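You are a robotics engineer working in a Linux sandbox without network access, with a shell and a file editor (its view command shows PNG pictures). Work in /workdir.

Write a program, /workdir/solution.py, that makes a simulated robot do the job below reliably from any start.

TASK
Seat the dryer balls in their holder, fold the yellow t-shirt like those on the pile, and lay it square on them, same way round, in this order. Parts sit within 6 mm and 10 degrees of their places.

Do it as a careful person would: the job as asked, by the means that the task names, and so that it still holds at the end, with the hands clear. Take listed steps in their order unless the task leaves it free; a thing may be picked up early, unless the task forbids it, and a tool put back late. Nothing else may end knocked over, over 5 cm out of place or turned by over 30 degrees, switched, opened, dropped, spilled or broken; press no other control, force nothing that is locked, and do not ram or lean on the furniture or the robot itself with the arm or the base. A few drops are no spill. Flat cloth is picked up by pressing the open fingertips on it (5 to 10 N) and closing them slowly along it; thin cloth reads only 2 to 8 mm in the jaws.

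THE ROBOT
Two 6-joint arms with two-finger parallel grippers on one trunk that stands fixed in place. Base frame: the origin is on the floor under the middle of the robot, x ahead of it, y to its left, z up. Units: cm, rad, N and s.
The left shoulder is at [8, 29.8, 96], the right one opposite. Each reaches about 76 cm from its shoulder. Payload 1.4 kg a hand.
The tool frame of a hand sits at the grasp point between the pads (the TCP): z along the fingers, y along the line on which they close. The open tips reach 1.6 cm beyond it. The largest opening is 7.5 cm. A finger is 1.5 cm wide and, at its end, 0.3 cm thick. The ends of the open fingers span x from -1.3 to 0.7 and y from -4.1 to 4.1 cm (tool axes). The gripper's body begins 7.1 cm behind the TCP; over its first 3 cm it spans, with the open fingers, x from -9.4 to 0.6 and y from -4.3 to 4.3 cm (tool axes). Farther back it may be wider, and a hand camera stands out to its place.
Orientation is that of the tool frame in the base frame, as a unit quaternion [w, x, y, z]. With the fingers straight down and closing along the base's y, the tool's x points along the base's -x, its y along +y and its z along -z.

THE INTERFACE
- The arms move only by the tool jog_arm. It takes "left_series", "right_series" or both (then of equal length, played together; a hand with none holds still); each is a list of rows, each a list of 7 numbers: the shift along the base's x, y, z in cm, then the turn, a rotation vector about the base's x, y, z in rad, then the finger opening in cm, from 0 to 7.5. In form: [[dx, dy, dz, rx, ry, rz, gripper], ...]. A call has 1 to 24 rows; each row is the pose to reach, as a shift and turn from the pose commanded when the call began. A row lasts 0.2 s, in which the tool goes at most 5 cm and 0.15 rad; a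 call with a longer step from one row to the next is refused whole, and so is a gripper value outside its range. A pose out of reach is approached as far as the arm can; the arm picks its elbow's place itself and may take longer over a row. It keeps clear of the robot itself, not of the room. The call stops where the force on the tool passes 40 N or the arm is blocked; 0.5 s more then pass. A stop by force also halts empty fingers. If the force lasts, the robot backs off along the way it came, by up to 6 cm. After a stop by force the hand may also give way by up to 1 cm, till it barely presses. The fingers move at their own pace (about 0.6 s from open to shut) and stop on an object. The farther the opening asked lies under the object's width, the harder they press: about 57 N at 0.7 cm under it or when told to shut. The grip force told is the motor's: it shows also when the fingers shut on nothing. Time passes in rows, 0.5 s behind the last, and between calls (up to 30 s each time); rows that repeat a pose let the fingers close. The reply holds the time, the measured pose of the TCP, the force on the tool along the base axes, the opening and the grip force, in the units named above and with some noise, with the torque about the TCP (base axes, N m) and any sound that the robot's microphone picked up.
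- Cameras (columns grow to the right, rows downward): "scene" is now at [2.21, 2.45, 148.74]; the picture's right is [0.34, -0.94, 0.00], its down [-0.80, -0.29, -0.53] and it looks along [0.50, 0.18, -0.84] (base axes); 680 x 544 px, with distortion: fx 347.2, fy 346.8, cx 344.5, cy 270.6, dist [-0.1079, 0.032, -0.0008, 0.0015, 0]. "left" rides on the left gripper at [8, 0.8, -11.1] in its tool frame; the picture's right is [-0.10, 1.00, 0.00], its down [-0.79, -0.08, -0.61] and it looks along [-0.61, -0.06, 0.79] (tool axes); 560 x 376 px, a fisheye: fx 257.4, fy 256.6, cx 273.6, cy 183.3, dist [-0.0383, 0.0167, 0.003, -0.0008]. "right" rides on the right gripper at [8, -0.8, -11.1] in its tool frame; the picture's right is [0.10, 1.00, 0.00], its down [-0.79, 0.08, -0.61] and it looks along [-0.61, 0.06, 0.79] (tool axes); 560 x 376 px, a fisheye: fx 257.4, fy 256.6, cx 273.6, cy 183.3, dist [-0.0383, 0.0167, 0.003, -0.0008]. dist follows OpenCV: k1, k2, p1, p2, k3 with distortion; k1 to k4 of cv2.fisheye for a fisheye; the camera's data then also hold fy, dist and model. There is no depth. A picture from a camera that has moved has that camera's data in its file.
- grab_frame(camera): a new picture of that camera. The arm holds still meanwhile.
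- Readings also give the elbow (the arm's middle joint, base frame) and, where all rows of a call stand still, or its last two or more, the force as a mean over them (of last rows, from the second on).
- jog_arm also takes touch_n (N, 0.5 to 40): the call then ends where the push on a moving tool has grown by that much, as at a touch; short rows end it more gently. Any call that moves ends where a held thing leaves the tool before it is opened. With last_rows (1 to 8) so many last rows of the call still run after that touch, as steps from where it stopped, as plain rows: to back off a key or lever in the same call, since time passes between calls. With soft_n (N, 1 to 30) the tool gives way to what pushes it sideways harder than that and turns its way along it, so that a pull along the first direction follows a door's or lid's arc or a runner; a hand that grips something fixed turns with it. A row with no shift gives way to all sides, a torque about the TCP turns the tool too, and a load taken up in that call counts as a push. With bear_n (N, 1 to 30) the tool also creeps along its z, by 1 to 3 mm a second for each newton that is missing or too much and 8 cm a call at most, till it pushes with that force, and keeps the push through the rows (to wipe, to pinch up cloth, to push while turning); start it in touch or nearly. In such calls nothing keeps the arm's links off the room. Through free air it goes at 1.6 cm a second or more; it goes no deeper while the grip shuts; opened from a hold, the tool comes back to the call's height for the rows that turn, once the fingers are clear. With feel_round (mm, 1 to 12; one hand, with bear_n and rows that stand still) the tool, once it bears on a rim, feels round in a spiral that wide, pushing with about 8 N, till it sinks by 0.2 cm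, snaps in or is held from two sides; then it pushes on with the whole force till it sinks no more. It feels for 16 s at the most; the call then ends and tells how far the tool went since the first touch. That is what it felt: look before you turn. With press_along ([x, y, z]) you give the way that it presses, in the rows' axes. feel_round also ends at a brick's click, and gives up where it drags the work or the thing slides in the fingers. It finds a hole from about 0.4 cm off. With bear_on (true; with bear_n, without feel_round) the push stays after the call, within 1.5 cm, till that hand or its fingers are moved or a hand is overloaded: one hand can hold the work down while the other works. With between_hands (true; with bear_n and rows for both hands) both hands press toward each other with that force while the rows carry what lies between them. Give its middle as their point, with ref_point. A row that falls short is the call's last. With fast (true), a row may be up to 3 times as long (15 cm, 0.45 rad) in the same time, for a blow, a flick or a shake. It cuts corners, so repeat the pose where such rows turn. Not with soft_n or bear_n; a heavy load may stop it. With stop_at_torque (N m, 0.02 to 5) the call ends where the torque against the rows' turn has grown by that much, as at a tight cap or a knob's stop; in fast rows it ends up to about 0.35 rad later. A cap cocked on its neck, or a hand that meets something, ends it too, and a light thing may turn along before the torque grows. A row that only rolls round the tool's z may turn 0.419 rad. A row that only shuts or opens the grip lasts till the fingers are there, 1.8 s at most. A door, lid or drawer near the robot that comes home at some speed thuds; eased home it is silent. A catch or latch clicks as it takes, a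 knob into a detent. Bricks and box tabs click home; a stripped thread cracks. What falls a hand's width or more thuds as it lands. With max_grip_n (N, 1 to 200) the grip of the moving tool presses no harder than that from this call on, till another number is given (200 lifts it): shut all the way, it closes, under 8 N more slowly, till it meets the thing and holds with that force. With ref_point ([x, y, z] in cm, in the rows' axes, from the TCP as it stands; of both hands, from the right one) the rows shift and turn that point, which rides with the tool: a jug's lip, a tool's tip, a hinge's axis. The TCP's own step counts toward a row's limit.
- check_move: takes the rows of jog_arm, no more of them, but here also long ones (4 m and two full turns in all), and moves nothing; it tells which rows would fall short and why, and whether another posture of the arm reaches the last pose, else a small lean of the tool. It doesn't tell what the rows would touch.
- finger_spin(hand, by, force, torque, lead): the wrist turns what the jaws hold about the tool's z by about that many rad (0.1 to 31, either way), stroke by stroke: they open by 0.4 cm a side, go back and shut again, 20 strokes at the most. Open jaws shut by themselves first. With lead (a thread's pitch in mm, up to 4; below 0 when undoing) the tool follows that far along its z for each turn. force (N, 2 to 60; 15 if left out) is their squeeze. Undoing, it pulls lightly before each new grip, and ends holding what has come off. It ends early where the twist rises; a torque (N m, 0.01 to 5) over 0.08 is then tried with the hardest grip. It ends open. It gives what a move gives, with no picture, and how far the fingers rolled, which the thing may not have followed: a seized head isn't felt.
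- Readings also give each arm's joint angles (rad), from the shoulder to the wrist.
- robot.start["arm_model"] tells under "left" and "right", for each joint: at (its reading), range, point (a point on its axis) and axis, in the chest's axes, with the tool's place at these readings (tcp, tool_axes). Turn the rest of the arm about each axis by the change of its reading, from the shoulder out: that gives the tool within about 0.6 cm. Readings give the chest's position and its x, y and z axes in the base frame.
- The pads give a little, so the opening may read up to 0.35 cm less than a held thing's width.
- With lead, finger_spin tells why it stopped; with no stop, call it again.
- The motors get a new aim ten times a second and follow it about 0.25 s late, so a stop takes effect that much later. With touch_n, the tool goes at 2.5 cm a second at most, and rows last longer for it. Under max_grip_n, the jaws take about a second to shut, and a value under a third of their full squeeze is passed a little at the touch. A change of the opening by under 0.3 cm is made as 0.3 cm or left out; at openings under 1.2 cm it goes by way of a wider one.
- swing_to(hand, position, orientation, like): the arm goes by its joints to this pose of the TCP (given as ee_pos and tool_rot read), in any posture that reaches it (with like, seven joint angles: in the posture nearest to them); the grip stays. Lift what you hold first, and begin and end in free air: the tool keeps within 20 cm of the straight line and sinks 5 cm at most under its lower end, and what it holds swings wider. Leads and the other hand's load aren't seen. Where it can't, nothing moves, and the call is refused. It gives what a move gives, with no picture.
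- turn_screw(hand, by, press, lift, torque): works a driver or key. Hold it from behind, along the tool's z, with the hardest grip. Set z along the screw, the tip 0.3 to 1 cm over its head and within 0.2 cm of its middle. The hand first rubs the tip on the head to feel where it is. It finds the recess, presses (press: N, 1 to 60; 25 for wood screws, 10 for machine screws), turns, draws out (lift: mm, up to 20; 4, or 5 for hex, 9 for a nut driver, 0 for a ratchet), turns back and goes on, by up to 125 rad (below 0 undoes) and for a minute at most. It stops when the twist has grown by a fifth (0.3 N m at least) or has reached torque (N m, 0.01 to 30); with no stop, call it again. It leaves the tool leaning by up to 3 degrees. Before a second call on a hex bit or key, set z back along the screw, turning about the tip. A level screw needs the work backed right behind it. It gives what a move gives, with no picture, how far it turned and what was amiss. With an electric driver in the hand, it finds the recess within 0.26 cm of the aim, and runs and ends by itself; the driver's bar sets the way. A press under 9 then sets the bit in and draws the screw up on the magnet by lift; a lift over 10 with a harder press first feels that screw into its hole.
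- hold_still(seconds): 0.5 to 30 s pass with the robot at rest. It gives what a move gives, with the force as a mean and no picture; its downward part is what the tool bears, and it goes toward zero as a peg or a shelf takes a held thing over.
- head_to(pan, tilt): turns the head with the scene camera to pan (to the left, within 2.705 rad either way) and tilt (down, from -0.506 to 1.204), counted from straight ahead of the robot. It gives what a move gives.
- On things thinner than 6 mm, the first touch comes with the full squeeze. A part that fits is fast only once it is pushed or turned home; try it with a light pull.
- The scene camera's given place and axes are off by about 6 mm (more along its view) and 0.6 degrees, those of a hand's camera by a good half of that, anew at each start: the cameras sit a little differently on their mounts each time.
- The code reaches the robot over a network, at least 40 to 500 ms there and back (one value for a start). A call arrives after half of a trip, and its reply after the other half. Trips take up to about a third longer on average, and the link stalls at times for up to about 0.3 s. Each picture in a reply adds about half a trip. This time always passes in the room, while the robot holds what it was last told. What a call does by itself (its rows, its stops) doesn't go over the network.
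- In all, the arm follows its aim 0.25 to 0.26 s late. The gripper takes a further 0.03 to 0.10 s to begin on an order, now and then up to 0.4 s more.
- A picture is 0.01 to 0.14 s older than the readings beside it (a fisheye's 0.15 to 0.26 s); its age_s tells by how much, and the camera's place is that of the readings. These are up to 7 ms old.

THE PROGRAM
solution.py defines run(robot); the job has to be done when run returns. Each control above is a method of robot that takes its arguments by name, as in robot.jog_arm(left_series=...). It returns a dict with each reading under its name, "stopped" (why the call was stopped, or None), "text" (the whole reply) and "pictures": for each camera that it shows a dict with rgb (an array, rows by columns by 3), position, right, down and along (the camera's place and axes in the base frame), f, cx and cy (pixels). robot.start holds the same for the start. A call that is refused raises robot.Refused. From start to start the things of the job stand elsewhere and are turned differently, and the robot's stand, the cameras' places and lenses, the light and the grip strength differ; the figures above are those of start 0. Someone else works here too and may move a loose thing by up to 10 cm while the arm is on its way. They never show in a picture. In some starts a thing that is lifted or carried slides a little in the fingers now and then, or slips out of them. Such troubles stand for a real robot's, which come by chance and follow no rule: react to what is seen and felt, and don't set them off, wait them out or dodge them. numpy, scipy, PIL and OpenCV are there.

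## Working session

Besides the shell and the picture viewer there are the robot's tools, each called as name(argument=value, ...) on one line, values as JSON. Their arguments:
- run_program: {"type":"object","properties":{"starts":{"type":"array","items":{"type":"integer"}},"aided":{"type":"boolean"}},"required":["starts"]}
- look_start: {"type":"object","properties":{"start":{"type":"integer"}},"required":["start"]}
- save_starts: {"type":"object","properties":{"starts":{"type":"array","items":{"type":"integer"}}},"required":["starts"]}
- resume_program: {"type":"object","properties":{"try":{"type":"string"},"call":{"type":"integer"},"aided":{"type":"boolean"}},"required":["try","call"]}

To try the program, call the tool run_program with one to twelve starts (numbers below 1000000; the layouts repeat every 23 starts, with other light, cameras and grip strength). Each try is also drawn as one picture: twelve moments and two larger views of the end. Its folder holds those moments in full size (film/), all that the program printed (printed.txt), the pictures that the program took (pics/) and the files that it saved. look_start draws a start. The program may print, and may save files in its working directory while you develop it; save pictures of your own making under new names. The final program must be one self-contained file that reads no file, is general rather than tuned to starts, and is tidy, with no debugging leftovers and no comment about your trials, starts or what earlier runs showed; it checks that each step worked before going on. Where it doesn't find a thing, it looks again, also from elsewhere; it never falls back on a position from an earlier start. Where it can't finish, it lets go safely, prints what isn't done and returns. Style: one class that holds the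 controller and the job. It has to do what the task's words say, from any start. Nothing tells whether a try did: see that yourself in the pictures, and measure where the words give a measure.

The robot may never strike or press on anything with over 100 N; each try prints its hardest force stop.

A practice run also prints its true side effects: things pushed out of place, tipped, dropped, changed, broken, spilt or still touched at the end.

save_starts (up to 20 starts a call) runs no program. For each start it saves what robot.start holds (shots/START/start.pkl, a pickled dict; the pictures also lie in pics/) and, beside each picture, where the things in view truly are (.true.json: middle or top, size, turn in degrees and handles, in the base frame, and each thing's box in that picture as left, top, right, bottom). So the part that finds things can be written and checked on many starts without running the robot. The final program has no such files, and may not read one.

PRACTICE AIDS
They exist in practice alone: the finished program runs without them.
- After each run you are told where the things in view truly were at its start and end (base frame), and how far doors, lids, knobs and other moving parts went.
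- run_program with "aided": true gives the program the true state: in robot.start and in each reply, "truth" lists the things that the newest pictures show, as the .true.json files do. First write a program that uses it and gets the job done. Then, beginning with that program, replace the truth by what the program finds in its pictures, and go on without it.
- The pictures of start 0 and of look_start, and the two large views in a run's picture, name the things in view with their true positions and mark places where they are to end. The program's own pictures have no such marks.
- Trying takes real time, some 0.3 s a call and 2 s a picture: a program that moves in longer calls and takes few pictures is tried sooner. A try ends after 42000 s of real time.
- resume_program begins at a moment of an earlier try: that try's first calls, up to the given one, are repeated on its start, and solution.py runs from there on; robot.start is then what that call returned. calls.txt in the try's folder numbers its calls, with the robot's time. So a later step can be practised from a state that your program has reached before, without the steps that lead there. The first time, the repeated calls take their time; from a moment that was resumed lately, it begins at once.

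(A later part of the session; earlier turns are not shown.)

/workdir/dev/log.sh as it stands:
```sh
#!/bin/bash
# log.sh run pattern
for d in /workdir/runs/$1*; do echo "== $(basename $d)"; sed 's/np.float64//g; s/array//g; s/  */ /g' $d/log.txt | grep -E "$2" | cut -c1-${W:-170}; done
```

run_program(starts=[253,254,255,257,258,261,262,263,265,268,269,273])

```text
start 253: the program ran to its end; ended at 313 s after 163 calls; force stops 0; side effects: none; picture: runs/030_start253/film.png
truly, at the start (base frame, cm): ball holder middle [43.7, 38.6, 75.0], turned -175.0 degrees; dryer ball middle [56.1, 23.4, 76.3], turned 77.0 degrees; dryer ball middle [56.7, 31.7, 76.3], turned 122.0 degrees; dryer ball middle [39.9, -7.6, 76.3], turned 85.0 degrees; yellow t-shirt middle [54.4, -0.3, 76.4], its own corners (two of the hem, then the upper outer ends) [[53.0, 2.1, 74.2], [49.4, 7.1, 74.3], [51.6, 7.7, 74.4], [59.3, -5.5, 74.1]], the middle of its top edge [56.6, 11.5, 74.2], 26% lying open; folded red t-shirt middle [59.0, -22.0, 77.0], turned -113.0 degrees; folded teal t-shirt middle [58.9, -22.9, 75.0], turned -116.0 degrees
truly, at the end (base frame, cm): ball holder middle [43.7, 38.6, 75.0], turned -175.0 degrees; dryer ball middle [43.7, 38.3, 76.9], turned 161.0 degrees; dryer ball middle [44.1, 32.5, 76.9], turned 69.0 degrees; dryer ball middle [43.0, 44.7, 77.0], turned -171.0 degrees; yellow t-shirt middle [51.1, 11.6, 74.7], its own corners (two of the hem, then the upper outer ends) [[69.3, 23.9, 76.1], [67.7, -2.6, 74.6], [43.5, 14.2, 75.8], [42.5, 13.7, 75.1]], the middle of its top edge [34.1, 11.3, 74.2], 64% lying open
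Not done: fold the t-shirt, lay it on the pile; the t-shirt does not fold in half.

start 254: the program ran to its end; ended at 489 s after 260 calls; force stops 0; side effects: none; picture: runs/030_start254/film.png
truly, at the start (base frame, cm): ball holder middle [52.7, 18.2, 75.0], turned -144.0 degrees; dryer ball middle [51.1, -11.4, 76.3], turned -2.0 degrees; dryer ball middle [35.4, -5.5, 76.3], turned -89.0 degrees; dryer ball middle [41.3, -13.4, 76.3], turned -111.0 degrees; yellow t-shirt middle [52.0, -30.7, 76.4], its own corners (two of the hem, then the upper outer ends) [[49.7, -29.1, 74.2], [44.4, -26.0, 74.3], [46.2, -24.6, 74.4], [58.6, -33.5, 74.1]], the middle of its top edge [49.2, -19.0, 74.2], 26% lying open
truly, at the end (base frame, cm): ball holder middle [52.7, 18.2, 75.0], turned -144.0 degrees; dryer ball middle [49.3, 23.3, 76.9], turned 54.0 degrees; dryer ball middle [56.1, 12.7, 77.1], turned -60.0 degrees; dryer ball middle [52.7, 18.5, 76.9], turned -75.0 degrees; yellow t-shirt middle [42.6, -9.9, 75.8], its own corners (two of the hem, then the upper outer ends) [[45.0, -11.9, 74.1], [43.9, -19.5, 74.2], [40.9, -18.7, 74.5], [43.8, -2.6, 74.6]], the middle of its top edge [31.2, -16.5, 74.2], 30% lying open
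Not done: fold the t-shirt, lay it on the pile; the t-shirt does not come to lie flat.

start 255: the program ran to its end; ended at 402 s after 269 calls; force stops 0; side effects: none; picture: runs/030_start255/film.png
truly, at the start (base frame, cm): ball holder middle [49.6, 23.3, 75.0], turned -36.0 degrees; dryer ball middle [50.0, -5.3, 76.3], turned 62.0 degrees; dryer ball middle [37.8, 4.1, 76.3], turned 170.0 degrees; dryer ball middle [41.6, -15.1, 76.3], turned 166.0 degrees; yellow t-shirt middle [57.6, -24.0, 76.4], its own corners (two of the hem, then the upper outer ends) [[56.2, -21.6, 74.2], [52.6, -16.6, 74.3], [54.8, -16.0, 74.4], [62.5, -29.3, 74.1]], the middle of its top edge [60.0, -12.3, 74.2], 26% lying open
truly, at the end (base frame, cm): ball holder middle [49.6, 23.3, 75.0], turned -36.0 degrees; dryer ball middle [50.0, 23.2, 77.1], turned 120.0 degrees; dryer ball middle [53.7, 28.6, 77.0], turned -123.0 degrees; dryer ball middle [46.3, 18.3, 77.0], turned -114.0 degrees; yellow t-shirt middle [62.4, -57.3, 79.5], its own corners (two of the hem, then the upper outer ends) [[70.1, -47.9, 79.1], [68.1, -63.3, 79.1], [62.1, -58.2, 78.6], [70.2, -58.3, 78.2]], the middle of its top edge [72.6, -59.5, 78.2], 31% lying open
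Done.

start 257: the program ran to its end; ended at 325 s after 163 calls; force stops 0; side effects: none; picture: runs/030_start257/film.png
truly, at the start (base frame, cm): ball holder middle [47.6, 15.2, 75.0], turned 102.0 degrees; dryer ball middle [42.4, 30.0, 76.3], turned -83.0 degrees; dryer ball middle [28.1, -3.8, 76.3], turned 72.0 degrees; dryer ball middle [45.6, -28.6, 76.3], turned 142.0 degrees; yellow t-shirt middle [42.8, -9.7, 76.4], its own corners (two of the hem, then the upper outer ends) [[41.2, -7.5, 74.2], [37.0, -2.9, 74.3], [39.2, -2.0, 74.4], [48.3, -14.3, 74.1]], the middle of its top edge [43.8, 2.3, 74.2], 26% lying open
truly, at the end (base frame, cm): ball holder middle [47.6, 15.2, 75.0], turned 102.0 degrees; dryer ball middle [54.3, 16.4, 77.0], turned -96.0 degrees; dryer ball middle [48.0, 15.0, 76.9], turned 106.0 degrees; dryer ball middle [41.6, 13.5, 76.9], turned -140.0 degrees; yellow t-shirt middle [43.3, -16.8, 74.7], its own corners (two of the hem, then the upper outer ends) [[60.5, -0.8, 75.0], [63.7, -27.2, 75.4], [39.5, -23.7, 76.7], [36.5, -16.4, 75.5]], the middle of its top edge [26.2, -20.2, 74.3], 68% lying open; folded red t-shirt middle [49.4, -55.9, 77.0], turned -53.0 degrees
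Not done: fold the t-shirt, lay it on the pile; the t-shirt does not fold in half.

start 258: the program ran to its end; ended at 134 s after 153 calls; force stops 0; side effects: none; picture: runs/030_start258/film.png
truly, at the start (base frame, cm): ball holder middle [57.2, 24.7, 75.0], turned 96.0 degrees; dryer ball middle [46.7, 12.0, 76.3], turned -124.0 degrees; dryer ball middle [53.5, 2.8, 76.3], turned -140.0 degrees; dryer ball middle [36.4, -16.6, 76.3], turned 177.0 degrees; yellow t-shirt middle [56.3, -19.5, 76.4], its own corners (two of the hem, then the upper outer ends) [[54.3, -17.6, 74.2], [49.4, -13.8, 74.3], [51.4, -12.6, 74.4], [62.5, -23.2, 74.1]], the middle of its top edge [55.2, -7.6, 74.2], 26% lying open
truly, at the end (base frame, cm): ball holder middle [57.2, 24.7, 75.0], turned 96.0 degrees; dryer ball middle [63.1, 25.4, 77.1], turned -102.0 degrees; dryer ball middle [57.0, 24.9, 76.9], turned -117.0 degrees; dryer ball middle [50.5, 24.1, 76.9], turned -134.0 degrees; yellow t-shirt middle [49.0, -3.4, 76.1], its own corners (two of the hem, then the upper outer ends) [[48.6, -5.0, 74.1], [45.9, -11.7, 74.2], [44.2, -10.2, 74.2], [51.5, 4.2, 74.3]], the middle of its top edge [38.3, -9.3, 74.2], 27% lying open
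Not done: fold the t-shirt, lay it on the pile; the t-shirt does not come to lie flat.

start 261: the program ran to its end; ended at 190 s after 139 calls; force stops 0; side effects: child tee is still touched; picture: runs/030_start261/film.png
truly, at the start (base frame, cm): ball holder middle [37.1, 14.8, 75.0], turned 179.0 degrees; dryer ball middle [55.8, 8.0, 76.3], turned -152.0 degrees; dryer ball middle [33.5, -13.9, 76.3], turned -160.0 degrees; dryer ball middle [34.8, -27.2, 76.3], turned 71.0 degrees; yellow t-shirt middle [51.3, -34.2, 76.4], its own corners (two of the hem, then the upper outer ends) [[49.9, -31.8, 74.2], [46.3, -26.8, 74.3], [48.5, -26.2, 74.4], [56.2, -39.4, 74.1]], the middle of its top edge [53.5, -22.4, 74.2], 26% lying open
truly, at the end (base frame, cm): ball holder middle [37.1, 14.8, 75.0], turned 179.0 degrees; dryer ball middle [36.8, 15.0, 76.9], turned 176.0 degrees; dryer ball middle [36.7, 8.8, 77.0], turned -158.0 degrees; dryer ball middle [37.4, 21.2, 76.9], turned 96.0 degrees; yellow t-shirt middle [44.2, -22.4, 74.5], its own corners (two of the hem, then the upper outer ends) [[64.0, -13.8, 75.2], [63.2, -33.6, 74.8], [35.0, -42.6, 75.5], [33.8, -22.1, 75.9]], the middle of its top edge [26.6, -20.8, 74.1], 79% lying open; folded red t-shirt middle [41.7, -67.1, 77.0], turned -95.0 degrees
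Not done: fold the t-shirt, lay it on the pile; a sleeve of the t-shirt does not fold in.

start 262: the program ran to its end; ended at 350 s after 192 calls; force stops 0; side effects: none; picture: runs/030_start262/film.png
truly, at the start (base frame, cm): ball holder middle [58.5, 21.0, 75.0], turned 5.0 degrees; dryer ball middle [47.0, 15.9, 76.3], turned 118.0 degrees; dryer ball middle [48.9, 35.6, 76.3], turned 88.0 degrees; dryer ball middle [45.0, 1.5, 76.3], turned 32.0 degrees; yellow t-shirt middle [60.2, -11.7, 76.4], its own corners (two of the hem, then the upper outer ends) [[59.0, -9.2, 74.2], [55.9, -3.9, 74.3], [58.1, -3.5, 74.4], [64.6, -17.4, 74.1]], the middle of its top edge [63.5, -0.2, 74.2], 26% lying open
truly, at the end (base frame, cm): ball holder middle [58.5, 21.0, 75.0], turned 5.0 degrees; dryer ball middle [59.1, 14.6, 77.0], turned 84.0 degrees; dryer ball middle [58.3, 21.4, 77.0], turned 41.0 degrees; dryer ball middle [57.8, 27.3, 77.0], turned 19.0 degrees; yellow t-shirt middle [54.4, -46.4, 78.8], its own corners (two of the hem, then the upper outer ends) [[51.1, -33.9, 74.3], [60.9, -49.6, 78.2], [56.1, -48.4, 78.7], [49.2, -44.8, 78.7]], the middle of its top edge [62.6, -37.8, 78.2], 37% lying open
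Done.

start 263: the program ran to its end; ended at 163 s after 165 calls; force stops 0; side effects: none; picture: runs/030_start263/film.png
truly, at the start (base frame, cm): ball holder middle [34.2, 61.7, 75.0], turned 10.0 degrees; dryer ball middle [46.9, 40.7, 76.3], turned 149.0 degrees; dryer ball middle [35.7, 27.8, 76.3], turned 156.0 degrees; dryer ball middle [33.1, 0.3, 76.3], turned 122.0 degrees; yellow t-shirt middle [44.5, 13.8, 76.4], its own corners (two of the hem, then the upper outer ends) [[42.3, 15.5, 74.2], [37.3, 19.1, 74.3], [39.2, 20.4, 74.4], [50.8, 10.4, 74.1]], the middle of its top edge [42.8, 25.6, 74.2], 26% lying open; folded red t-shirt middle [41.8, -24.9, 77.0], turned -106.0 degrees; folded teal t-shirt middle [41.9, -25.7, 75.0], turned -109.0 degrees
truly, at the end (base frame, cm): ball holder middle [34.2, 61.7, 75.0], turned 10.0 degrees; dryer ball middle [35.6, 55.7, 76.9], turned -161.0 degrees; dryer ball middle [33.4, 68.3, 77.0], turned -135.0 degrees; dryer ball middle [34.3, 62.0, 76.9], turned -127.0 degrees; yellow t-shirt middle [38.6, 9.1, 74.8], its own corners (two of the hem, then the upper outer ends) [[49.1, 28.1, 74.3], [58.2, 6.3, 74.6], [41.9, -2.7, 74.2], [29.4, 22.2, 74.1]], the middle of its top edge [26.1, 1.2, 74.4], 70% lying open; folded red t-shirt middle [41.8, -24.9, 77.0], turned -106.0 degrees; folded teal t-shirt middle [41.9, -25.7, 75.0], turned -109.0 degrees
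Not done: fold the t-shirt, lay it on the pile; the t-shirt does not come to lie flat.

start 265: the program ran to its end; ended at 171 s after 132 calls; force stops 0; side effects: child tee is still touched; picture: runs/030_start265/film.png
truly, at the start (base frame, cm): ball holder middle [46.5, 8.5, 75.0], turned 100.0 degrees; dryer ball middle [33.1, -1.9, 76.3], turned 41.0 degrees; dryer ball middle [40.5, 19.6, 76.3], turned -43.0 degrees; dryer ball middle [35.0, -15.9, 76.3], turned 32.0 degrees; yellow t-shirt middle [48.1, -9.4, 76.4], its own corners (two of the hem, then the upper outer ends) [[46.3, -7.2, 74.2], [42.2, -2.7, 74.3], [44.2, -1.8, 74.4], [53.7, -13.9, 74.1]], the middle of its top edge [48.8, 2.6, 74.2], 26% lying open; folded red t-shirt middle [45.4, -40.3, 77.0], turned -66.0 degrees
truly, at the end (base frame, cm): ball holder middle [46.5, 8.5, 75.0], turned 100.0 degrees; dryer ball middle [46.1, 8.9, 77.0], turned 61.0 degrees; dryer ball middle [53.1, 9.3, 77.1], turned -49.0 degrees; dryer ball middle [40.5, 7.5, 76.9], turned 107.0 degrees; yellow t-shirt middle [44.4, -15.2, 74.5], its own corners (two of the hem, then the upper outer ends) [[62.4, 0.9, 74.2], [64.3, -27.0, 74.5], [34.5, -30.2, 74.8], [35.1, -11.8, 75.4]], the middle of its top edge [27.2, -15.3, 74.2], 82% lying open; folded red t-shirt middle [44.7, -41.3, 77.0], turned -64.0 degrees; folded teal t-shirt middle [45.5, -41.3, 75.0], turned -66.0 degrees
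Not done: fold the t-shirt, lay it on the pile; a sleeve of the t-shirt does not fold in.

start 268: the program ran to its end; ended at 154 s after 91 calls; force stops 0; side effects: none; picture: runs/030_start268/film.png
truly, at the start (base frame, cm): ball holder middle [58.8, 23.4, 75.0], turned -92.0 degrees; dryer ball middle [37.5, -12.7, 76.3], turned -100.0 degrees; dryer ball middle [39.5, 27.3, 76.3], turned 62.0 degrees; dryer ball middle [42.8, -35.6, 76.3], turned 58.0 degrees; yellow t-shirt middle [56.5, -11.6, 76.4], its own corners (two of the hem, then the upper outer ends) [[54.1, -10.1, 74.2], [48.7, -7.1, 74.3], [50.4, -5.6, 74.4], [63.2, -14.2, 74.1]], the middle of its top edge [53.4, 0.0, 74.2], 26% lying open
truly, at the end (base frame, cm): ball holder middle [58.8, 23.4, 75.0], turned -92.0 degrees; dryer ball middle [58.7, 23.3, 77.0], turned -38.0 degrees; dryer ball middle [64.9, 23.2, 77.0], turned 67.0 degrees; dryer ball middle [52.3, 24.0, 77.0], turned 150.0 degrees; yellow t-shirt middle [56.5, -11.6, 76.4], its own corners (two of the hem, then the upper outer ends) [[54.1, -10.1, 74.2], [48.7, -7.1, 74.3], [50.4, -5.6, 74.4], [63.2, -14.2, 74.1]], the middle of its top edge [53.4, 0.0, 74.2], 26% lying open
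Not done: seat the dryer balls, fold the t-shirt, lay it on the pile; the balls do not stay in their holder.

start 269: the program ran to its end; ended at 294 s after 173 calls; force stops 0; side effects: none; picture: runs/030_start269/film.png
truly, at the start (base frame, cm): ball holder middle [49.9, 32.3, 75.0], turned 148.0 degrees; dryer ball middle [36.7, 14.5, 76.3], turned 28.0 degrees; dryer ball middle [55.5, 12.7, 76.3], turned 153.0 degrees; dryer ball middle [40.9, -21.6, 76.3], turned 107.0 degrees; yellow t-shirt middle [42.9, -7.6, 76.4], its own corners (two of the hem, then the upper outer ends) [[41.5, -5.2, 74.2], [37.8, -0.2, 74.3], [40.0, 0.4, 74.4], [47.9, -12.8, 74.1]], the middle of its top edge [45.1, 4.2, 74.2], 26% lying open
truly, at the end (base frame, cm): ball holder middle [49.9, 32.3, 75.0], turned 148.0 degrees; dryer ball middle [53.7, 37.9, 77.0], turned 78.0 degrees; dryer ball middle [49.9, 32.0, 76.9], turned -165.0 degrees; dryer ball middle [46.1, 26.8, 77.0], turned -169.0 degrees; yellow t-shirt middle [45.6, -5.4, 74.6], its own corners (two of the hem, then the upper outer ends) [[64.8, -2.0, 75.7], [63.9, -18.4, 74.2], [33.9, -11.0, 75.9], [35.7, -7.9, 74.8]], the middle of its top edge [28.6, -4.0, 74.2], 63% lying open; folded red t-shirt middle [47.6, -49.7, 77.0], turned -115.0 degrees; folded teal t-shirt middle [47.5, -50.7, 75.0], turned -118.0 degrees
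Not done: fold the t-shirt, lay it on the pile; the t-shirt does not fold in half.

start 273: the program ran to its end; ended at 162 s after 169 calls; force stops 0; side effects: none; picture: runs/030_start273/film.png
truly, at the start (base frame, cm): ball holder middle [45.6, 30.6, 75.0], turned 63.0 degrees; dryer ball middle [45.1, 18.1, 76.3], turned -165.0 degrees; dryer ball middle [31.0, 13.7, 76.3], turned 11.0 degrees; dryer ball middle [29.2, -25.7, 76.3], turned 148.0 degrees; yellow t-shirt middle [45.7, -12.6, 76.4], its own corners (two of the hem, then the upper outer ends) [[44.3, -10.2, 74.2], [40.6, -5.2, 74.3], [42.8, -4.6, 74.4], [50.7, -17.8, 74.1]], the middle of its top edge [47.9, -0.8, 74.2], 26% lying open
truly, at the end (base frame, cm): ball holder middle [45.6, 30.6, 75.0], turned 63.0 degrees; dryer ball middle [46.0, 30.5, 76.9], turned -146.0 degrees; dryer ball middle [51.6, 27.6, 76.9], turned 45.0 degrees; dryer ball middle [40.0, 33.0, 77.0], turned -72.0 degrees; yellow t-shirt middle [39.4, -2.1, 75.9], its own corners (two of the hem, then the upper outer ends) [[39.7, -3.8, 74.1], [38.1, -11.2, 74.4], [35.9, -10.2, 74.5], [41.2, 5.7, 74.4]], the middle of its top edge [29.6, -9.2, 74.4], 27% lying open; folded red t-shirt middle [47.8, -55.1, 77.0], turned -63.0 degrees
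Not done: fold the t-shirt, lay it on the pile; the t-shirt does not come to lie flat.
```

```bash
cd /workdir; W=230 dev/log.sh 030 'refused|NO STANCE|STOPPED|FAILED|ROT OFF' | awk '{k=$0; sub(/gap [0-9.]+ cost [0-9.]+/,"",k); if(c[substr(k,1,90)]++<2 || /^==/) print}' | head -120
```

```text
== 030_start253
FAILED the t-shirt does not fold in half
== 030_start254
 refused, gap 17.02 cost 19.6 right hand would fall short: row 2, 5, 8 (row 2: the arm would meet the robot's body; short by 19.8 cm and 4.328 rad; another posture of the arm reaches the last pose)
 refused, gap 18.13 cost 25.2 right hand would fall short: row 2, 5, 6, 8 (row 2: the arm would meet the robot's body; short by 20.1 cm and 4.381 rad; another posture of the arm reaches the last pose)
 refused, gap 19.13 cost 40.2 right hand would fall short: row 2, 5, 6, 8 (row 2: the arm would meet the robot's body; short by 20.1 cm and 4.381 rad; another posture of the arm reaches the last pose)
 refused, gap 20.01 cost 45.1 right hand would fall short: row 5, 6, 7 (row 5: joint 4 at its end (1 is at the shoulder); short by 17.0 cm and 2.758 rad; another posture of the arm reaches the last pose)
 refused, gap 21.01 cost 60.1 right hand would fall short: row 5, 6, 7 (row 5: joint 4 at its end (1 is at the shoulder); short by 17.0 cm and 2.758 rad; another posture of the arm reaches the last pose)
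 refused, gap 24.01 cost 119.1 left hand would fall short: row 8 (row 8: the arm would meet the robot's body; short by 0.6 cm and 0.0 rad; another posture of the arm reaches the last pose)
 refused, gap 24.82 cost 135.2 left hand would fall short: row 8, 9 (row 8: the arm would meet the robot's body; short by 1.2 cm and 0.0 rad; no clear posture reaches the last pose from here; it does with the tool turned by [-0.17
 refused, gap 25.62 cost 165.2 left hand would fall short: row 8, 9 (row 8: the arm would meet the robot's body; short by 1.3 cm and 0.0 rad; no clear posture reaches the last pose from here; it does with the tool turned by [-0.17
 NO STANCE [([45.1, 2.8, 74. ]), ([ 33. , -13.5, 74. ])]
 refused, gap 17.03 cost 19.6 right hand would fall short: row 2, 5, 8 (row 2: the arm would meet the robot's body; short by 19.8 cm and 4.346 rad; another posture of the arm reaches the last pose)
 refused, gap 24.01 cost 119.1 left hand would fall short: row 8 (row 8: the arm would meet the robot's body; short by 0.6 cm and 0.0 rad; another posture of the arm reaches the last pose)
 NO STANCE [([44.7, 2.8, 74. ]), ([ 32.9, -13.7, 74. ])]
 NO STANCE [([44.7, 2.6, 74. ]), ([ 32.7, -13.6, 74. ])]
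 NO STANCE [([44.5, 2.6, 74. ]), ([ 32.7, -13.7, 74. ])]
 NO STANCE [([44.1, 2.8, 74. ]), ([ 32.5, -14. , 74. ])]
 NO STANCE [([43.7, 2.6, 74. ]), ([ 32.3, -14. , 74. ])]
 NO STANCE [([43.5, 2.6, 74. ]), ([ 32.3, -14. , 74. ])]
 NO STANCE [([43.5, 2.6, 74. ]), ([ 32.3, -14. , 74. ])]
 NO STANCE [([42.5, 2.6, 74. ]), ([ 31.9, -14.4, 74. ])]
FAILED the t-shirt does not come to lie flat
== 030_start255
 refused, gap 17.1 cost 21.81 right hand would fall short: row 2, 3, 4, 5, 6, 7, 8, 9 (row 2: joint 6 at its end (1 is at the shoulder); short by 10.3 cm and 2.234 rad; another posture of the arm reaches the last pose)
 refused, gap 18.42 cost 27.41 right hand would fall short: row 2, 3, 4, 5, 6, 7, 8, 9 (row 2: joint 6 at its end (1 is at the shoulder); short by 10.3 cm and 2.234 rad; another posture of the arm reaches the last pose)
 refused, gap 21.64 cost 52.91 right hand would fall short: row 5, 6, 7, 8 (row 5: joint 4 at its end (1 is at the shoulder); short by 18.1 cm and 2.985 rad; another posture of the arm reaches the last pose)
 refused, gap 23.9 cost 82.1 right hand would fall short: row 5, 6, 7, 8 (row 5: joint 4 at its end (1 is at the shoulder); short by 18.1 cm and 2.985 rad; another posture of the arm reaches the last pose)
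== 030_start257
 STOPPED 193.7 None [('left hand out of reach, approached as far as the arm can', "row 2 (row 2: the arm would meet the robot's body; short by 0.5 cm and 0.0 rad)")] [([ 33.9, -17.8, 76.4])]
 STOPPED 195.1 None [('left hand out of reach, approached as far as the arm can', "row 1 (row 1: the arm would meet the robot's body; short by 0.7 cm and 0.017 rad)")] [([ 33.9, -17.7, 76.3])]
 STOPPED 197.2 None [('left hand out of reach, approached as far as the arm can', "row 7 (row 7: the arm would meet the robot's body; short by 1.4 cm and 0.0 rad)")] [([ 33.4, -19.1, 81. ])]
FAILED the t-shirt does not fold in half
== 030_start258
 STOPPED 14.8 stopped in row 8 (left hand): the held thing left the tool; the commanded pose is now the measured one [] [([46.2, 12.4, 85.5])]
 NO STANCE [([51.1, 9. , 74. ]), ([40.3, -8.6, 74. ])]
 NO STANCE [([50.9, 9. , 74. ]), ([40.3, -8.6, 74. ])]
 NO STANCE [([50.9, 9. , 74. ]), ([40.3, -8.6, 74. ])]
 NO STANCE [([51.1, 9. , 74. ]), ([40.3, -8.6, 74. ])]
FAILED the t-shirt does not come to lie flat
== 030_start261
 STOPPED 120.8 None [('right hand out of reach, approached as far as the arm can', 'row 7 (row 7: joint 6 at its end (1 is at the shoulder); short by 0.6 cm and 0.14 rad)')] [([29.4, -8.9, 76.2]), ([ 27.2, -28.9, 76.3])]
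 STOPPED 121.6 None [('right hand out of reach, approached as far as the arm can', 'row 1 (row 1: joint 6 at its end (1 is at the shoulder); short by 0.8 cm and 0.105 rad)')] [([29.4, -8.8, 77.1]), ([ 27.1, -28.8, 76.6])]
 STOPPED 123.0 None [('right hand out of reach, approached as far as the arm can', "row 4 (row 4: the arm would meet the robot's body; short by 0.3 cm and 0.017 rad)")] [([27.4, 0.4, 82.5]), ([ 24.7, -32.3, 81.9])]
 STOPPED 181.9 None [('left hand out of reach, approached as far as the arm can', "row 1 (row 1: the arm would meet the robot's body; short by 0.5 cm and 0.0 rad)")] [([ 33.9, -21.1, 76.1])]
 STOPPED 182.8 None [('left hand out of reach, approached as far as the arm can', "row 1 (row 1: the arm would meet the robot's body; short by 1.2 cm and 0.0 rad)")] [([ 33.9, -21.2, 76.1])]
 STOPPED 183.5 None [('left hand out of reach, approached as far as the arm can', "row 1 (row 1: the arm would meet the robot's body; short by 0.5 cm and 0.0 rad)")] [([ 33.9, -21.2, 76.1])]
 STOPPED 184.7 None [('left hand out of reach, approached as far as the arm can', "row 3 (row 3: the arm would meet the robot's body; short by 0.5 cm and 0.0 rad)")] [([ 33.8, -21.1, 76. ])]
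 STOPPED 185.5 None [('left hand out of reach, approached as far as the arm can', "row 1 (row 1: the arm would meet the robot's body; short by 3.4 cm and 0.0 rad)")] [([ 33.8, -21.1, 76. ])]
 refused, gap 99 cost 0.0 right hand would fall short: row 6, 7, 8, 9 (row 6: the arm would meet the other arm; short by 4.5 cm and 0.122 rad; no clear posture reaches the last pose from here)
 refused, gap 99 cost 7.0 right hand would fall short: row 6, 7, 8, 9 (row 6: the arm would meet the other arm; short by 4.5 cm and 0.122 rad; no clear posture reaches the last pose from here)
 NO STANCE [([ 37. , -42.8, 74. ])]
 NO STANCE [([ 37. , -42.8, 74. ])]
 STOPPED 190.1 None [('left hand out of reach, approached as far as the arm can', "row 1 (row 1: the arm would meet the robot's body; short by 3.3 cm and 0.0 rad)")] [([ 33.7, -21.2, 76.1])]
FAILED a sleeve of the t-shirt does not fold in
== 030_start262
== 030_start263
 STOPPED 123.0 None [('left hand out of reach, approached as far as the arm can', "row 10 (row 10: the arm would meet the robot's body; short by 1.7 cm and 0.087 rad)")] [([20.6, 33.2, 89.5]), ([ 34.4, -18.4, 88.9])]
 STOPPED 124.0 None [('left hand out of reach, approached as far as the arm can', "row 1 (row 1: the arm would meet the robot's body; short by 1.4 cm and 0.0 rad)")] [([20.6, 33.3, 89.5]), ([ 35. , -17.4, 87.9])]
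 STOPPED 125.7 None [('left hand out of reach, approached as far as the arm can', "row 1 (row 1: the arm would meet the robot's body; short by 3.2 cm and 0.0 rad)")] [([20.6, 33.2, 89.5]), ([ 37.3, -14.2, 88.3])]
 STOPPED 127.2 None [('left hand out of reach, approached as far as the arm can', "row 1 (row 1: the arm would meet the robot's body; short by 4.1 cm and 0.0 rad)")] [([20.6, 33.3, 89.4]), ([ 39.5, -10.8, 88. ])]
 refused, gap 27.44 cost 0.0 left hand would fall short: row 2, 3, 4 (row 2: the arm would meet the robot's body; short by 14.4 cm and 0.803 rad; another posture of the arm reaches the last pose)
 refused, gap 29.68 cost 7.0 left hand would fall short: row 1, 2, 3, 4, 5 (row 1: the arm would meet the robot's body; short by 1.2 cm and 0.07 rad; another posture of the arm reaches the last pose)
 refused, gap 31.87 cost 14.0 left hand would fall short: row 1, 2, 3, 4, 5 (row 1: the arm would meet the robot's body; short by 2.9 cm and 0.192 rad; another posture of the arm reaches the last pose)
 refused, gap 33.61 cost 19.6 left hand would fall short: row 1, 2, 3, 4, 5, 8, 9 (row 1: the arm would meet the robot's body; short by 3.9 cm and 0.262 rad; another posture of the arm reaches the last pose)
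 refused, gap 34.4 cost 33.6 left hand would fall short: row 1, 2, 3, 4, 5, 8, 9 (row 1: the arm would meet the robot's body; short by 3.9 cm and 0.262 rad; another posture of the arm reaches the last pose)
 refused, gap 36.74 cost 45.1 left hand would fall short: row 2, 3, 4, 5 (row 2: the arm would meet the robot's body; short by 16.8 cm and 1.134 rad; another posture of the arm reaches the last pose)
 refused, gap 37.64 cost 59.1 left hand would fall short: row 2, 3, 4, 5 (row 2: the arm would meet the robot's body; short by 16.8 cm and 1.134 rad; another posture of the arm reaches the last pose)
 NO STANCE [([26.9, 22.8, 74. ]), ([43.3, -5. , 74. ])]
 refused, gap 27.56 cost 0.0 left hand would fall short: row 2, 3, 4 (row 2: the arm would meet the robot's body; short by 14.4 cm and 0.803 rad; another posture of the arm reaches the last pose)
 NO STANCE [([26.9, 22.8, 74. ]), ([43.5, -5. , 74. ])]
 NO STANCE [([26.9, 22.8, 74. ]), ([43.3, -5. , 74. ])]
 NO STANCE [([26.9, 22.8, 74. ]), ([43.5, -5. , 74. ])]
== 030_start265
 STOPPED 158.5 None [('left hand out of reach, approached as far as the arm can', "row 1 (row 1: the arm would meet the robot's body; short by 0.5 cm and 0.0 rad)")] [([ 33.9, -13. , 76. ])]
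 STOPPED 159.5 None [('left hand out of reach, approached as far as the arm can', "row 1 (row 1: the arm would meet the robot's body; short by 1.2 cm and 0.0 rad)")] [([ 33.9, -12.9, 76. ])]
 STOPPED 160.6 None [('left hand out of reach, approached as far as the arm can', "row 1 (row 1: the arm would meet the robot's body; short by 1.2 cm and 0.0 rad)")] [([ 33.9, -12.9, 76. ])]
 STOPPED 161.6 None [('left hand out of reach, approached as far as the arm can', "row 1 (row 1: the arm would meet the robot's body; short by 1.2 cm and 0.0 rad)")] [([ 33.9, -13. , 76. ])]
 STOPPED 162.4 None [('left hand out of reach, approached as far as the arm can', "row 1 (row 1: the arm would meet the robot's body; short by 0.6 cm and 0.0 rad)")] [([ 33.9, -13. , 76. ])]
 STOPPED 163.6 None [('left hand out of reach, approached as far as the arm can', "row 3 (row 3: the arm would meet the robot's body; short by 0.6 cm and 0.0 rad)")] [([ 33.7, -12.7, 75.9])]
 STOPPED 164.4 None [('left hand out of reach, approached as far as the arm can', "row 1 (row 1: the arm would meet the robot's body; short by 3.3 cm and 0.0 rad)")] [([ 33.7, -12.7, 75.9])]
 NO STANCE [([ 36. , -32.2, 74. ])]
 NO STANCE [([ 36. , -32.2, 74. ])]
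 STOPPED 171.2 None [('left hand out of reach, approached as far as the arm can', "row 1 (row 1: the arm would meet the robot's body; short by 3.3 cm and 0.0 rad)")] [([ 33.7, -12.5, 75.9])]
FAILED a sleeve of the t-shirt does not fold in
== 030_start268
FAILED the balls do not stay in their holder
== 030_start269
 STOPPED 204.8 None [('right hand out of reach, approached as far as the arm can', "row 1 (row 1: the arm would meet the robot's body; short by 0.7 cm and 0.0 rad)")] [([34. , -6. , 76.5])]
 STOPPED 206.1 None [('right hand out of reach, approached as far as the arm can', "row 1 (row 1: the arm would meet the robot's body; short by 0.9 cm and 0.0 rad)")] [([34. , -6. , 76.5])]
 STOPPED 207.2 None [('right hand out of reach, approached as far as the arm can', "row 1 (row 1: the arm would meet the robot's body; short by 0.9 cm and 0.0 rad)")] [([34. , -6. , 76.5])]
 STOPPED 208.5 None [('right hand out of reach, approached as far as the arm can', "row 1 (row 1: the arm would meet the robot's body; short by 0.9 cm and 0.0 rad)")] [([34. , -6. , 76.5])]
 STOPPED 209.4 None [('right hand out of reach, approached as far as the arm can', "row 1 (row 1: the arm would meet the robot's body; short by 0.6 cm and 0.0 rad)")] [([34. , -6. , 76.5])]
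 STOPPED 210.4 None [('right hand out of reach, approached as far as the arm can', "row 2 (row 2: the arm would meet the robot's body; short by 0.4 cm and 0.0 rad)")] [([33.4, -6.1, 76.2])]
 STOPPED 211.3 None [('right hand out of reach, approached as far as the arm can', "row 1 (row 1: the arm would meet the robot's body; short by 3.3 cm and 0.0 rad)")] [([33.4, -6.1, 76.3])]
 STOPPED 245.0 None [('right hand out of reach, approached as far as the arm can', "row 11 (row 11: the arm would meet the robot's body; short by 0.3 cm and 0.017 rad)")] [([23.6, 25.2, 92.5]), ([ 19.2, -31.8, 92.7])]
 STOPPED 245.8 None [('right hand out of reach, approached as far as the arm can', "row 1 (row 1: the arm would meet the robot's body; short by 1.5 cm and 0.0 rad)")] [([23.8, 24. , 91.6]), ([ 19.2, -31.8, 92.7])]
 STOPPED 247.2 None [('right hand out of reach, approached as far as the arm can', "row 1 (row 1: the arm would meet the robot's body; short by 4.0 cm and 0.0 rad)")] [([24.6, 20.4, 91.7]), ([ 19.2, -31.8, 92.7])]
 STOPPED 248.3 None [('right hand out of reach, approached as far as the arm can', "row 1 (row 1: the arm would meet the robot's body; short by 4.4 cm and 0.0 rad)")] [([25.5, 16.8, 91.9]), ([ 19.2, -31.8, 92.7])]
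 STOPPED 249.6 None [('right hand out of reach, approached as far as the arm can', "row 1 (row 1: the arm would meet the robot's body; short by 2.9 cm and 0.122 rad)")] [([25.9, 15.3, 90.7]), ([ 19.2, -31.7, 92.7])]
== 030_start273
 refused, gap 16.75 cost 10.79 right hand would fall short: row 2 (row 2: the arm would meet the robot's body; short by 21.3 cm and 4.503 rad; another posture of the arm reaches the last pose)
 refused, gap 18.69 cost 14.0 right hand would fall short: row 2 (row 2: the arm would meet the robot's body; short by 21.5 cm and 4.555 rad; another posture of the arm reaches the last pose)
 refused, gap 21.47 cost 25.2 right hand would fall short: row 2, 7 (row 2: the arm would meet the robot's body; short by 21.7 cm and 4.573 rad; another posture of the arm reaches the last pose)
 refused, gap 19.66 cost 25.2 right hand would fall short: row 2, 7 (row 2: the arm would meet the robot's body; short by 22.1 cm and 4.608 rad; another posture of the arm reaches the last pose)
 NO STANCE [([37.8, 10.5, 74. ]), ([29.8, -8.3, 74. ])]
 NO STANCE [([37.8, 10.5, 74. ]), ([29.8, -8.3, 74. ])]
 NO STANCE [([38.2, 10.1, 74. ]), ([29.4, -7.8, 74. ])]
 NO STANCE [([38.2, 10.1, 74. ]), ([29.5, -7.9, 74. ])]
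 NO STANCE [([38.2, 10.1, 74. ]), ([29.4, -7.8, 74. ])]
```

```bash
cd /workdir && for s in 253 257 269; do W=200 dev/log.sh 030_start$s '.' | sed -n '1p;/LANE/,$p' | grep -v STOPPED | grep -vE "^ (shift|touch|stance)" ; done | cut -c1-150 | awk '/SLEEVE left/{p=1} /^==/{p=0;print} p' | head -230
```

```text
== 030_start253
SLEEVE left 28.04 16.05
 closed left 194.5 [42.2 25.6 74.3] [-1.4, -0.1, 7.1] 0.3
 drawn True 196.7 [(([43.2, 12.9, 76.4]), 0.29, [0.2, 0.7, 0.6])]
 line left 12 [14. 13.4 12.6 12. 11.8 11.5 11.1 1.3 1.5 1.9 2.1 1.9] 8.4
 drawn True 197.9 [(([42.1, 12.9, 76.3]), 0.29, [2.1, -0.9, -0.8])]
 line left 13 [13.2 13. 12.4 11.8 11.4 11.1 10.9 1.1 1.3 1.5 1.9 2.1] 8.15
 drawn True 199.1 [(([40.2, 12.8, 76.3]), 0.29, [1.2, -0.9, -0.1])]
 line left -1 [ 0. 13.8 13.4 12.8 12.4 11.7 11.5 11.1 10.7 0.7 1.3 1.7] False
 drawn True 200.1 [(([40.3, 12.8, 76.1]), 0.29, [-0.7, 0.8, 2.4])]
 moved [3. 0.]
LOOK 205.8 2348 area 1008 []
 edges [(2, 13.9, 13.5), (6, 13.0, 14.0), (10, 12.1, 14.1), (18, 10.9, 14.7), (26, 9.7, 22.7), (31, 9.2, 20.8)] slid [ 1.8 -1.1] 1.64
SLEEVE right 27.87 22.08
 closed right 213.6 [ 41.3 -11. 74.1] [0.5, 0.5, 4.2] 0.2
 drawn True 216.6 [(([41.3, 11.2, 76.2]), 0.2, [-2.1, -3.2, 1.1])]
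 line right 16 [13.2 13.1 12.5 12. 12. 11.9 11.7 11.7 11.2 0. 0. 0. ] 10.42
 drawn True 218.0 [(([39.7, 13.3, 76.5]), 0.2, [-0.4, -1.3, -1.1])]
 line right 1 [12.2 11.3 10.5 10.6 10.6 10.1 10.1 9.9 9.8 9.6 0. 0. ] False
 drawn True 219.0 [(([39.9, 13.2, 76.1]), 0.2, [0.6, 0.5, 1.1])]
 moved [ 1.5 -2. ]
LOOK 224.6 2731 area 797 []
 edges [(2, 14.0, 12.2), (6, 13.0, 10.8), (10, 12.4, 10.8), (18, 10.9, 10.5), (26, 9.3, 10.3), (31, 8.5, 10.1)] slid [0.3 0.1] -1.56
 packet [48.8 11.3] 184.0 L 39.2 W 26.29 fill 0.77
PUSH left [48.9 10.3 74. ] 4.8 12.0
LOOK 237.9 2898 area 749 []
 packet [51.4 12.2] -1.0 L 37.53 W 26.23 fill 0.76
 packet [51.4 12.2] 179.0 L 37.53 W 26.23 fill 0.76
HALF 37.53 pull 11.23 {'left': ([34.9, -5.1]), 'right': ([35.3, 6.5])}
 closed left 249.5 [34.8 16.7 74.8] [0.1, 1.5, 4.1] 0.0
 closed right 249.5 [35.5 6.4 74.8] [-0.9, -0.8, 5.9] 0.24
LOOK 256.4 3126 area 743 []
 packet [51.8 11.9] 0.0 L 36.8 W 26.2 fill 0.77
 packet [51.8 11.9] 180.0 L 36.8 W 26.2 fill 0.77
HALF 36.8 pull 11.24 {'left': ([34.2, -6.3]), 'right': ([34.2, 5.5])}
 closed left 268.0 [35.1 17.4 74.8] [1.0, 0.6, 3.5] 0.0
 closed right 268.0 [36.6 7.1 75. ] [0.5, 0.6, 6.4] 0.38
LOOK 274.8 3346 area 739 []
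 packet [51.8 11.8] 0.0 L 36.8 W 26.4 fill 0.76
 packet [51.8 11.8] 180.0 L 36.8 W 26.4 fill 0.76
HALF 36.8 pull 11.19 {'left': ([34. , -6.8]), 'right': ([33.8, 5. ])}
 closed left 286.2 [36. 16.8 74.9] [0.0, 1.4, 5.7] 0.0
 closed right 286.2 [36.9 7.4 75.3] [-0.4, -0.8, 6.3] 0.29
LOOK 292.9 3538 area 737 []
 packet [51.8 11.8] 0.0 L 36.8 W 26.4 fill 0.76
 packet [51.8 11.8] 180.0 L 36.8 W 26.4 fill 0.76
HALF 36.8 pull 11.19 {'left': ([34.2, -6.2]), 'right': ([33.8, 5. ])}
 closed left 304.5 [35. 16.8 74.8] [0.0, 0.6, 5.6] 0.0
 closed right 304.5 [37. 7.2 74.9] [1.1, 0.4, 5.5] 0.32
LOOK 311.3 3793 area 739 []
 packet [51.8 12.4] -2.0 L 37.0 W 26.47 fill 0.75
FAILED the t-shirt does not fold in half
== 030_start257
SLEEVE left 26.18 20.62
 closed left 185.9 [36.6 1.8 74.1] [-0.3, -0.3, 4.6] 0.22
 drawn True 188.9 [(([ 37.6, -17.3, 76.5]), 0.22, [0.3, 1.3, 0.8])]
 line left 17 [14. 13.9 12.9 12.3 12.2 12. 11.6 11.3 11.3 0. 0. 0. ] 9.41
 drawn True 190.5 [(([ 36.4, -17.6, 76.4]), 0.22, [0.7, -1.2, -0.2])]
 line left 19 [14. 14.1 13.7 12.7 12.4 12. 11.6 11.3 10.9 10.5 0. 0. ] 8.93
 drawn True 192.1 [(([ 34.9, -17.7, 76.3]), 0.22, [0.7, 1.3, 1.2])]
 line left 20 [14.4 14.5 14.5 13.5 12.8 12.4 12. 11.7 11.3 10.7 10.6 0. ] 9.23
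 drawn True 193.7 [(([ 33.9, -17.8, 76.4]), 0.22, [0.9, -0.4, -0.5])]
 line left -1 [ 0.6 14.9 14.9 14.3 13.4 12.8 12.2 12.1 11.5 11.1 11. 0. ] False
 drawn True 195.1 [(([ 33.9, -17.7, 76.3]), 0.22, [1.5, -0.4, 0.3])]
 moved [ 4.5 -0.2]
LOOK 201.4 2186 area 963 []
 edges [(2, 14.1, 14.0), (6, 13.8, 14.1), (10, 12.7, 14.2), (18, 11.3, 14.3), (26, 10.5, 17.8), (31, 9.9, 16.6)] slid [ 1.7 -0.9] 1.58
SLEEVE right 22.85 18.09
 closed right 210.4 [ 41.6 -34.6 74.1] [-0.3, 0.7, 4.8] 0.31
 drawn True 212.8 [(([ 41.5, -19.9, 76.6]), 0.31, [-0.2, -0.4, 0.9])]
 line right 3 [12.6 12.5 11.6 5.9 5.2 4.9 3.6 3.5 2.8 2.5 2.3 3.5] False
 drawn True 214.2 [(([ 41.6, -19.8, 76.1]), 0.31, [-1.5, -0.4, 1.8])]
 moved [0. 0.]
LOOK 219.9 2417 area 806 []
 edges [(2, 14.0, 12.6), (6, 13.9, 12.1), (10, 13.0, 11.6), (18, 11.3, 10.5), (26, 9.9, 10.9), (31, 9.2, 12.0)] slid [0.2 0.5] -1.38
 packet [ 43.4 -16.9] 185.0 L 37.47 W 26.99 fill 0.8
HALF 37.47 pull 4.6 {'left': ([35. , -6.5]), 'right': ([34.7, 5.7])}
 closed left 233.2 [ 26.5 -11. 75.9] [0.2, 0.9, 3.0] 0.0
 closed right 233.2 [ 30.3 -23.6 74.7] [-1.3, -3.1, 15.3] 0.31
LOOK 240.6 2730 area 791 []
 packet [ 43.2 -16.8] 5.0 L 37.14 W 26.82 fill 0.79
 packet [ 43.2 -16.8] 185.0 L 37.14 W 26.82 fill 0.79
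HALF 37.14 pull 4.8 {'left': ([34.5, -7. ]), 'right': ([35.1, 4.6])}
 closed left 253.8 [ 26.7 -12.9 75.7] [-0.4, 0.9, 4.5] 0.0
 closed right 253.8 [ 28.7 -22.5 74.9] [0.8, -2.2, 5.0] 0.26
LOOK 261.2 2986 area 788 []
 packet [ 43.3 -17.2] 7.0 L 37.36 W 27.21 fill 0.77
 packet [ 43.3 -17.2] 187.0 L 37.36 W 27.21 fill 0.77
HALF 37.36 pull 4.6 {'left': ([34.6, -7.2]), 'right': ([34.6, 4.3])}
 closed left 274.4 [ 26.6 -13.4 75.8] [-0.3, 1.7, 5.8] 0.0
 closed right 274.4 [ 29.3 -23.2 74.9] [0.4, -1.4, 6.9] 0.24
LOOK 281.6 3222 area 782 []
 packet [ 43.1 -16.9] 6.0 L 37.16 W 27.22 fill 0.77
 packet [ 43.1 -16.9] 186.0 L 37.16 W 27.22 fill 0.77
HALF 37.16 pull 4.8 {'left': ([34.2, -6.6]), 'right': ([34.2, 4.5])}
 closed left 295.3 [ 26.8 -13.6 75.7] [0.3, 1.6, 4.3] 0.0
 closed right 295.3 [ 29.4 -22.6 74.9] [0.5, -0.3, 6.7] 0.35
LOOK 302.5 3452 area 776 []
 packet [ 43. -16.8] 6.0 L 37.25 W 27.01 fill 0.77
 packet [ 43. -16.8] 186.0 L 37.25 W 27.01 fill 0.77
HALF 37.25 pull 4.8 {'left': ([34.3, -6.3]), 'right': ([34. , 4.6])}
 closed left 316.1 [ 26.5 -14.1 75.7] [0.2, 1.0, 5.8] 0.0
 closed right 316.1 [ 29.7 -22.8 74.9] [0.5, -1.3, 8.0] 0.31
LOOK 323.3 3715 area 773 []
 packet [ 42.9 -17.2] 8.0 L 37.06 W 27.13 fill 0.77
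FAILED the t-shirt does not fold in half
== 030_start269
SLEEVE left 29.06 21.09
 closed left 177.6 [36.6 14.9 74.1] [-0.7, 0.7, 5.8] 0.34
 drawn True 180.6 [(([38. , -5.2, 76.5]), 0.31, [-0.6, 1.3, 0.8])]
 line left 17 [11.6 11.5 11.1 11. 10.6 10.5 10.3 10. 9.6 0. 0. 0. ] 8.61
 drawn True 182.0 [(([36.7, -5.4, 76.2]), 0.31, [1.0, -0.5, -0.1])]
 line left 20 [10.2 10.1 10.1 9.8 9.8 9.5 9.1 9.2 8.8 8.7 7.5 0. ] 8.17
 drawn True 183.1 [(([35.6, -5.4, 76.3]), 0.31, [1.4, -1.3, -1.6])]
 line left 21 [8.4 8.7 8.3 8.4 8.4 8.5 8.3 8.4 8.4 8.5 8.1 0. ] 8.22
 drawn True 184.2 [(([35.5, -5.6, 76.2]), 0.31, [0.5, 0.4, 1.6])]
 moved [2.6 0. ]
LOOK 189.8 2156 area 862 []
 edges [(2, 8.7, 13.8), (6, 8.8, 13.9), (10, 8.7, 13.8), (18, 8.4, 13.8), (26, 8.2, 16.2), (31, 8.2, 18.3)] slid [0.1 0. ] 0.0
SLEEVE right 30.89 17.27
 closed right 198.5 [ 36.1 -22. 74.3] [0.2, -0.1, 7.6] 0.19
 drawn True 200.8 [(([36.5, -8.2, 76.6]), 0.19, [-0.5, -1.7, 2.0])]
 line right 23 [14. 13.9 14.3 14.2 14. 13.9 13.7 13.2 12.6 12.4 12.1 11.9] 11.62
 drawn True 202.4 [(([35.1, -6.2, 76.6]), 0.19, [0.0, -0.5, 1.3])]
 line right 23 [13.6 14.1 13.9 14. 13.2 12.5 11.9 11.4 11. 10.8 10.5 10.1] 9.27
 drawn True 203.7 [(([34. , -6. , 76.5]), 0.19, [1.2, -0.9, 0.9])]
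 line right 23 [13. 14.1 13.9 13.6 12.8 11.7 11.3 11. 10.8 10.4 10.1 9.5] 8.64
 drawn True 204.8 [(([34. , -6. , 76.5]), 0.19, [0.9, -0.4, 0.6])]
 line right 23 [13. 14.1 13.9 13.6 12.8 11.7 11.3 11. 10.8 10.4 10.1 9.5] 8.64
 drawn True 206.1 [(([34. , -6. , 76.5]), 0.19, [0.5, 0.0, 0.7])]
 line right 23 [13. 14.1 13.9 13.6 12.8 11.7 11.3 11. 10.8 10.4 10.1 9.5] 8.64
 drawn True 207.2 [(([34. , -6. , 76.5]), 0.19, [-0.3, 0.4, 2.4])]
 line right 23 [13. 14.1 13.9 13.6 12.8 11.7 11.3 11. 10.8 10.4 10.1 9.5] 8.68
 drawn True 208.5 [(([34. , -6. , 76.5]), 0.19, [1.3, 0.2, 0.8])]
 drawn True 209.4 [(([34. , -6. , 76.5]), 0.19, [1.4, 0.6, 1.3])]
 moved [ 5. -2.]
LOOK 211.3 2614 area 548 []
 edges [(2, 8.8, 13.4), (6, 8.9, 13.6), (10, 8.9, 12.5), (18, 8.5, 11.3), (26, 8.3, 9.9), (31, 8.1, 0.0)] slid [0.6 0.9] -4.09
 packet [46.9 -6.2] 176.0 L 39.63 W 22.54 fill 0.61
PUSH right [46.3 -6.4 74. ] 1.4 3.0
LOOK 222.6 2764 area 746 []
 packet [47.1 -6.3] -4.0 L 38.86 W 22.77 fill 0.84
 packet [47.1 -6.3] 176.0 L 38.86 W 22.77 fill 0.84
HALF 38.86 pull 5.47 {'left': ([36.5, -7.7]), 'right': ([35.6, 5.4])}
 closed left 234.5 [28.9 3.3 74.3] [-2.2, 2.9, 9.8] 0.0
 closed right 234.5 [ 29.8 -10.3 75.4] [-0.3, -1.0, 8.7] 0.0
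LOOK 241.4 3005 area 750 []
 packet [47.2 -6.3] -4.0 L 38.89 W 22.79 fill 0.85
 packet [47.2 -6.3] 176.0 L 38.89 W 22.79 fill 0.85
HALF 38.89 pull 5.5 {'left': ([36.4, -7.9]), 'right': ([36. , 4.1])}
 closed left 248.3 [25.5 16.8 91.9] [-0.4, 1.0, -0.4] 3.5
 closed right 248.3 [ 19.2 -31.8 92.7] [-0.9, 0.4, 0.2] 3.5
 drawn False 249.6 [(([25.9, 15.3, 90.7]), 0.0, [0.4, -0.4, 0.0]), (([ 19.2, -31.7, 92.7]), 0.0, [-0.8, 0.1, 0.3])]
LOOK 255.0 3058 area 750 []
 packet [47.2 -6.3] -4.0 L 38.89 W 22.79 fill 0.85
 packet [47.2 -6.3] 176.0 L 38.89 W 22.79 fill 0.85
HALF 38.89 pull 5.5 {'left': ([36.4, -7.9]), 'right': ([36.2, 3.9])}
 closed left 265.9 [29.6 3.2 74.4] [-1.6, 0.7, 5.7] 0.0
 closed right 265.9 [29.4 -9. 76. ] [0.0, -1.2, 4.5] 0.0
LOOK 272.8 3239 area 747 []
 packet [47.2 -6.2] -4.0 L 38.9 W 22.62 fill 0.85
 packet [47.2 -6.2] 176.0 L 38.9 W 22.62 fill 0.85
HALF 38.9 pull 5.47 {'left': ([36.2, -8.3]), 'right': ([35.6, 3.3])}
 closed left 284.8 [29.3 3.6 74.3] [-2.8, 4.2, 13.5] 0.0
 closed right 284.8 [30. -8.5 76. ] [0.4, -0.8, 7.0] 0.0
LOOK 291.8 3429 area 747 []
 packet [47.3 -6.3] -4.0 L 38.69 W 22.82 fill 0.85
FAILED the t-shirt does not fold in half
```

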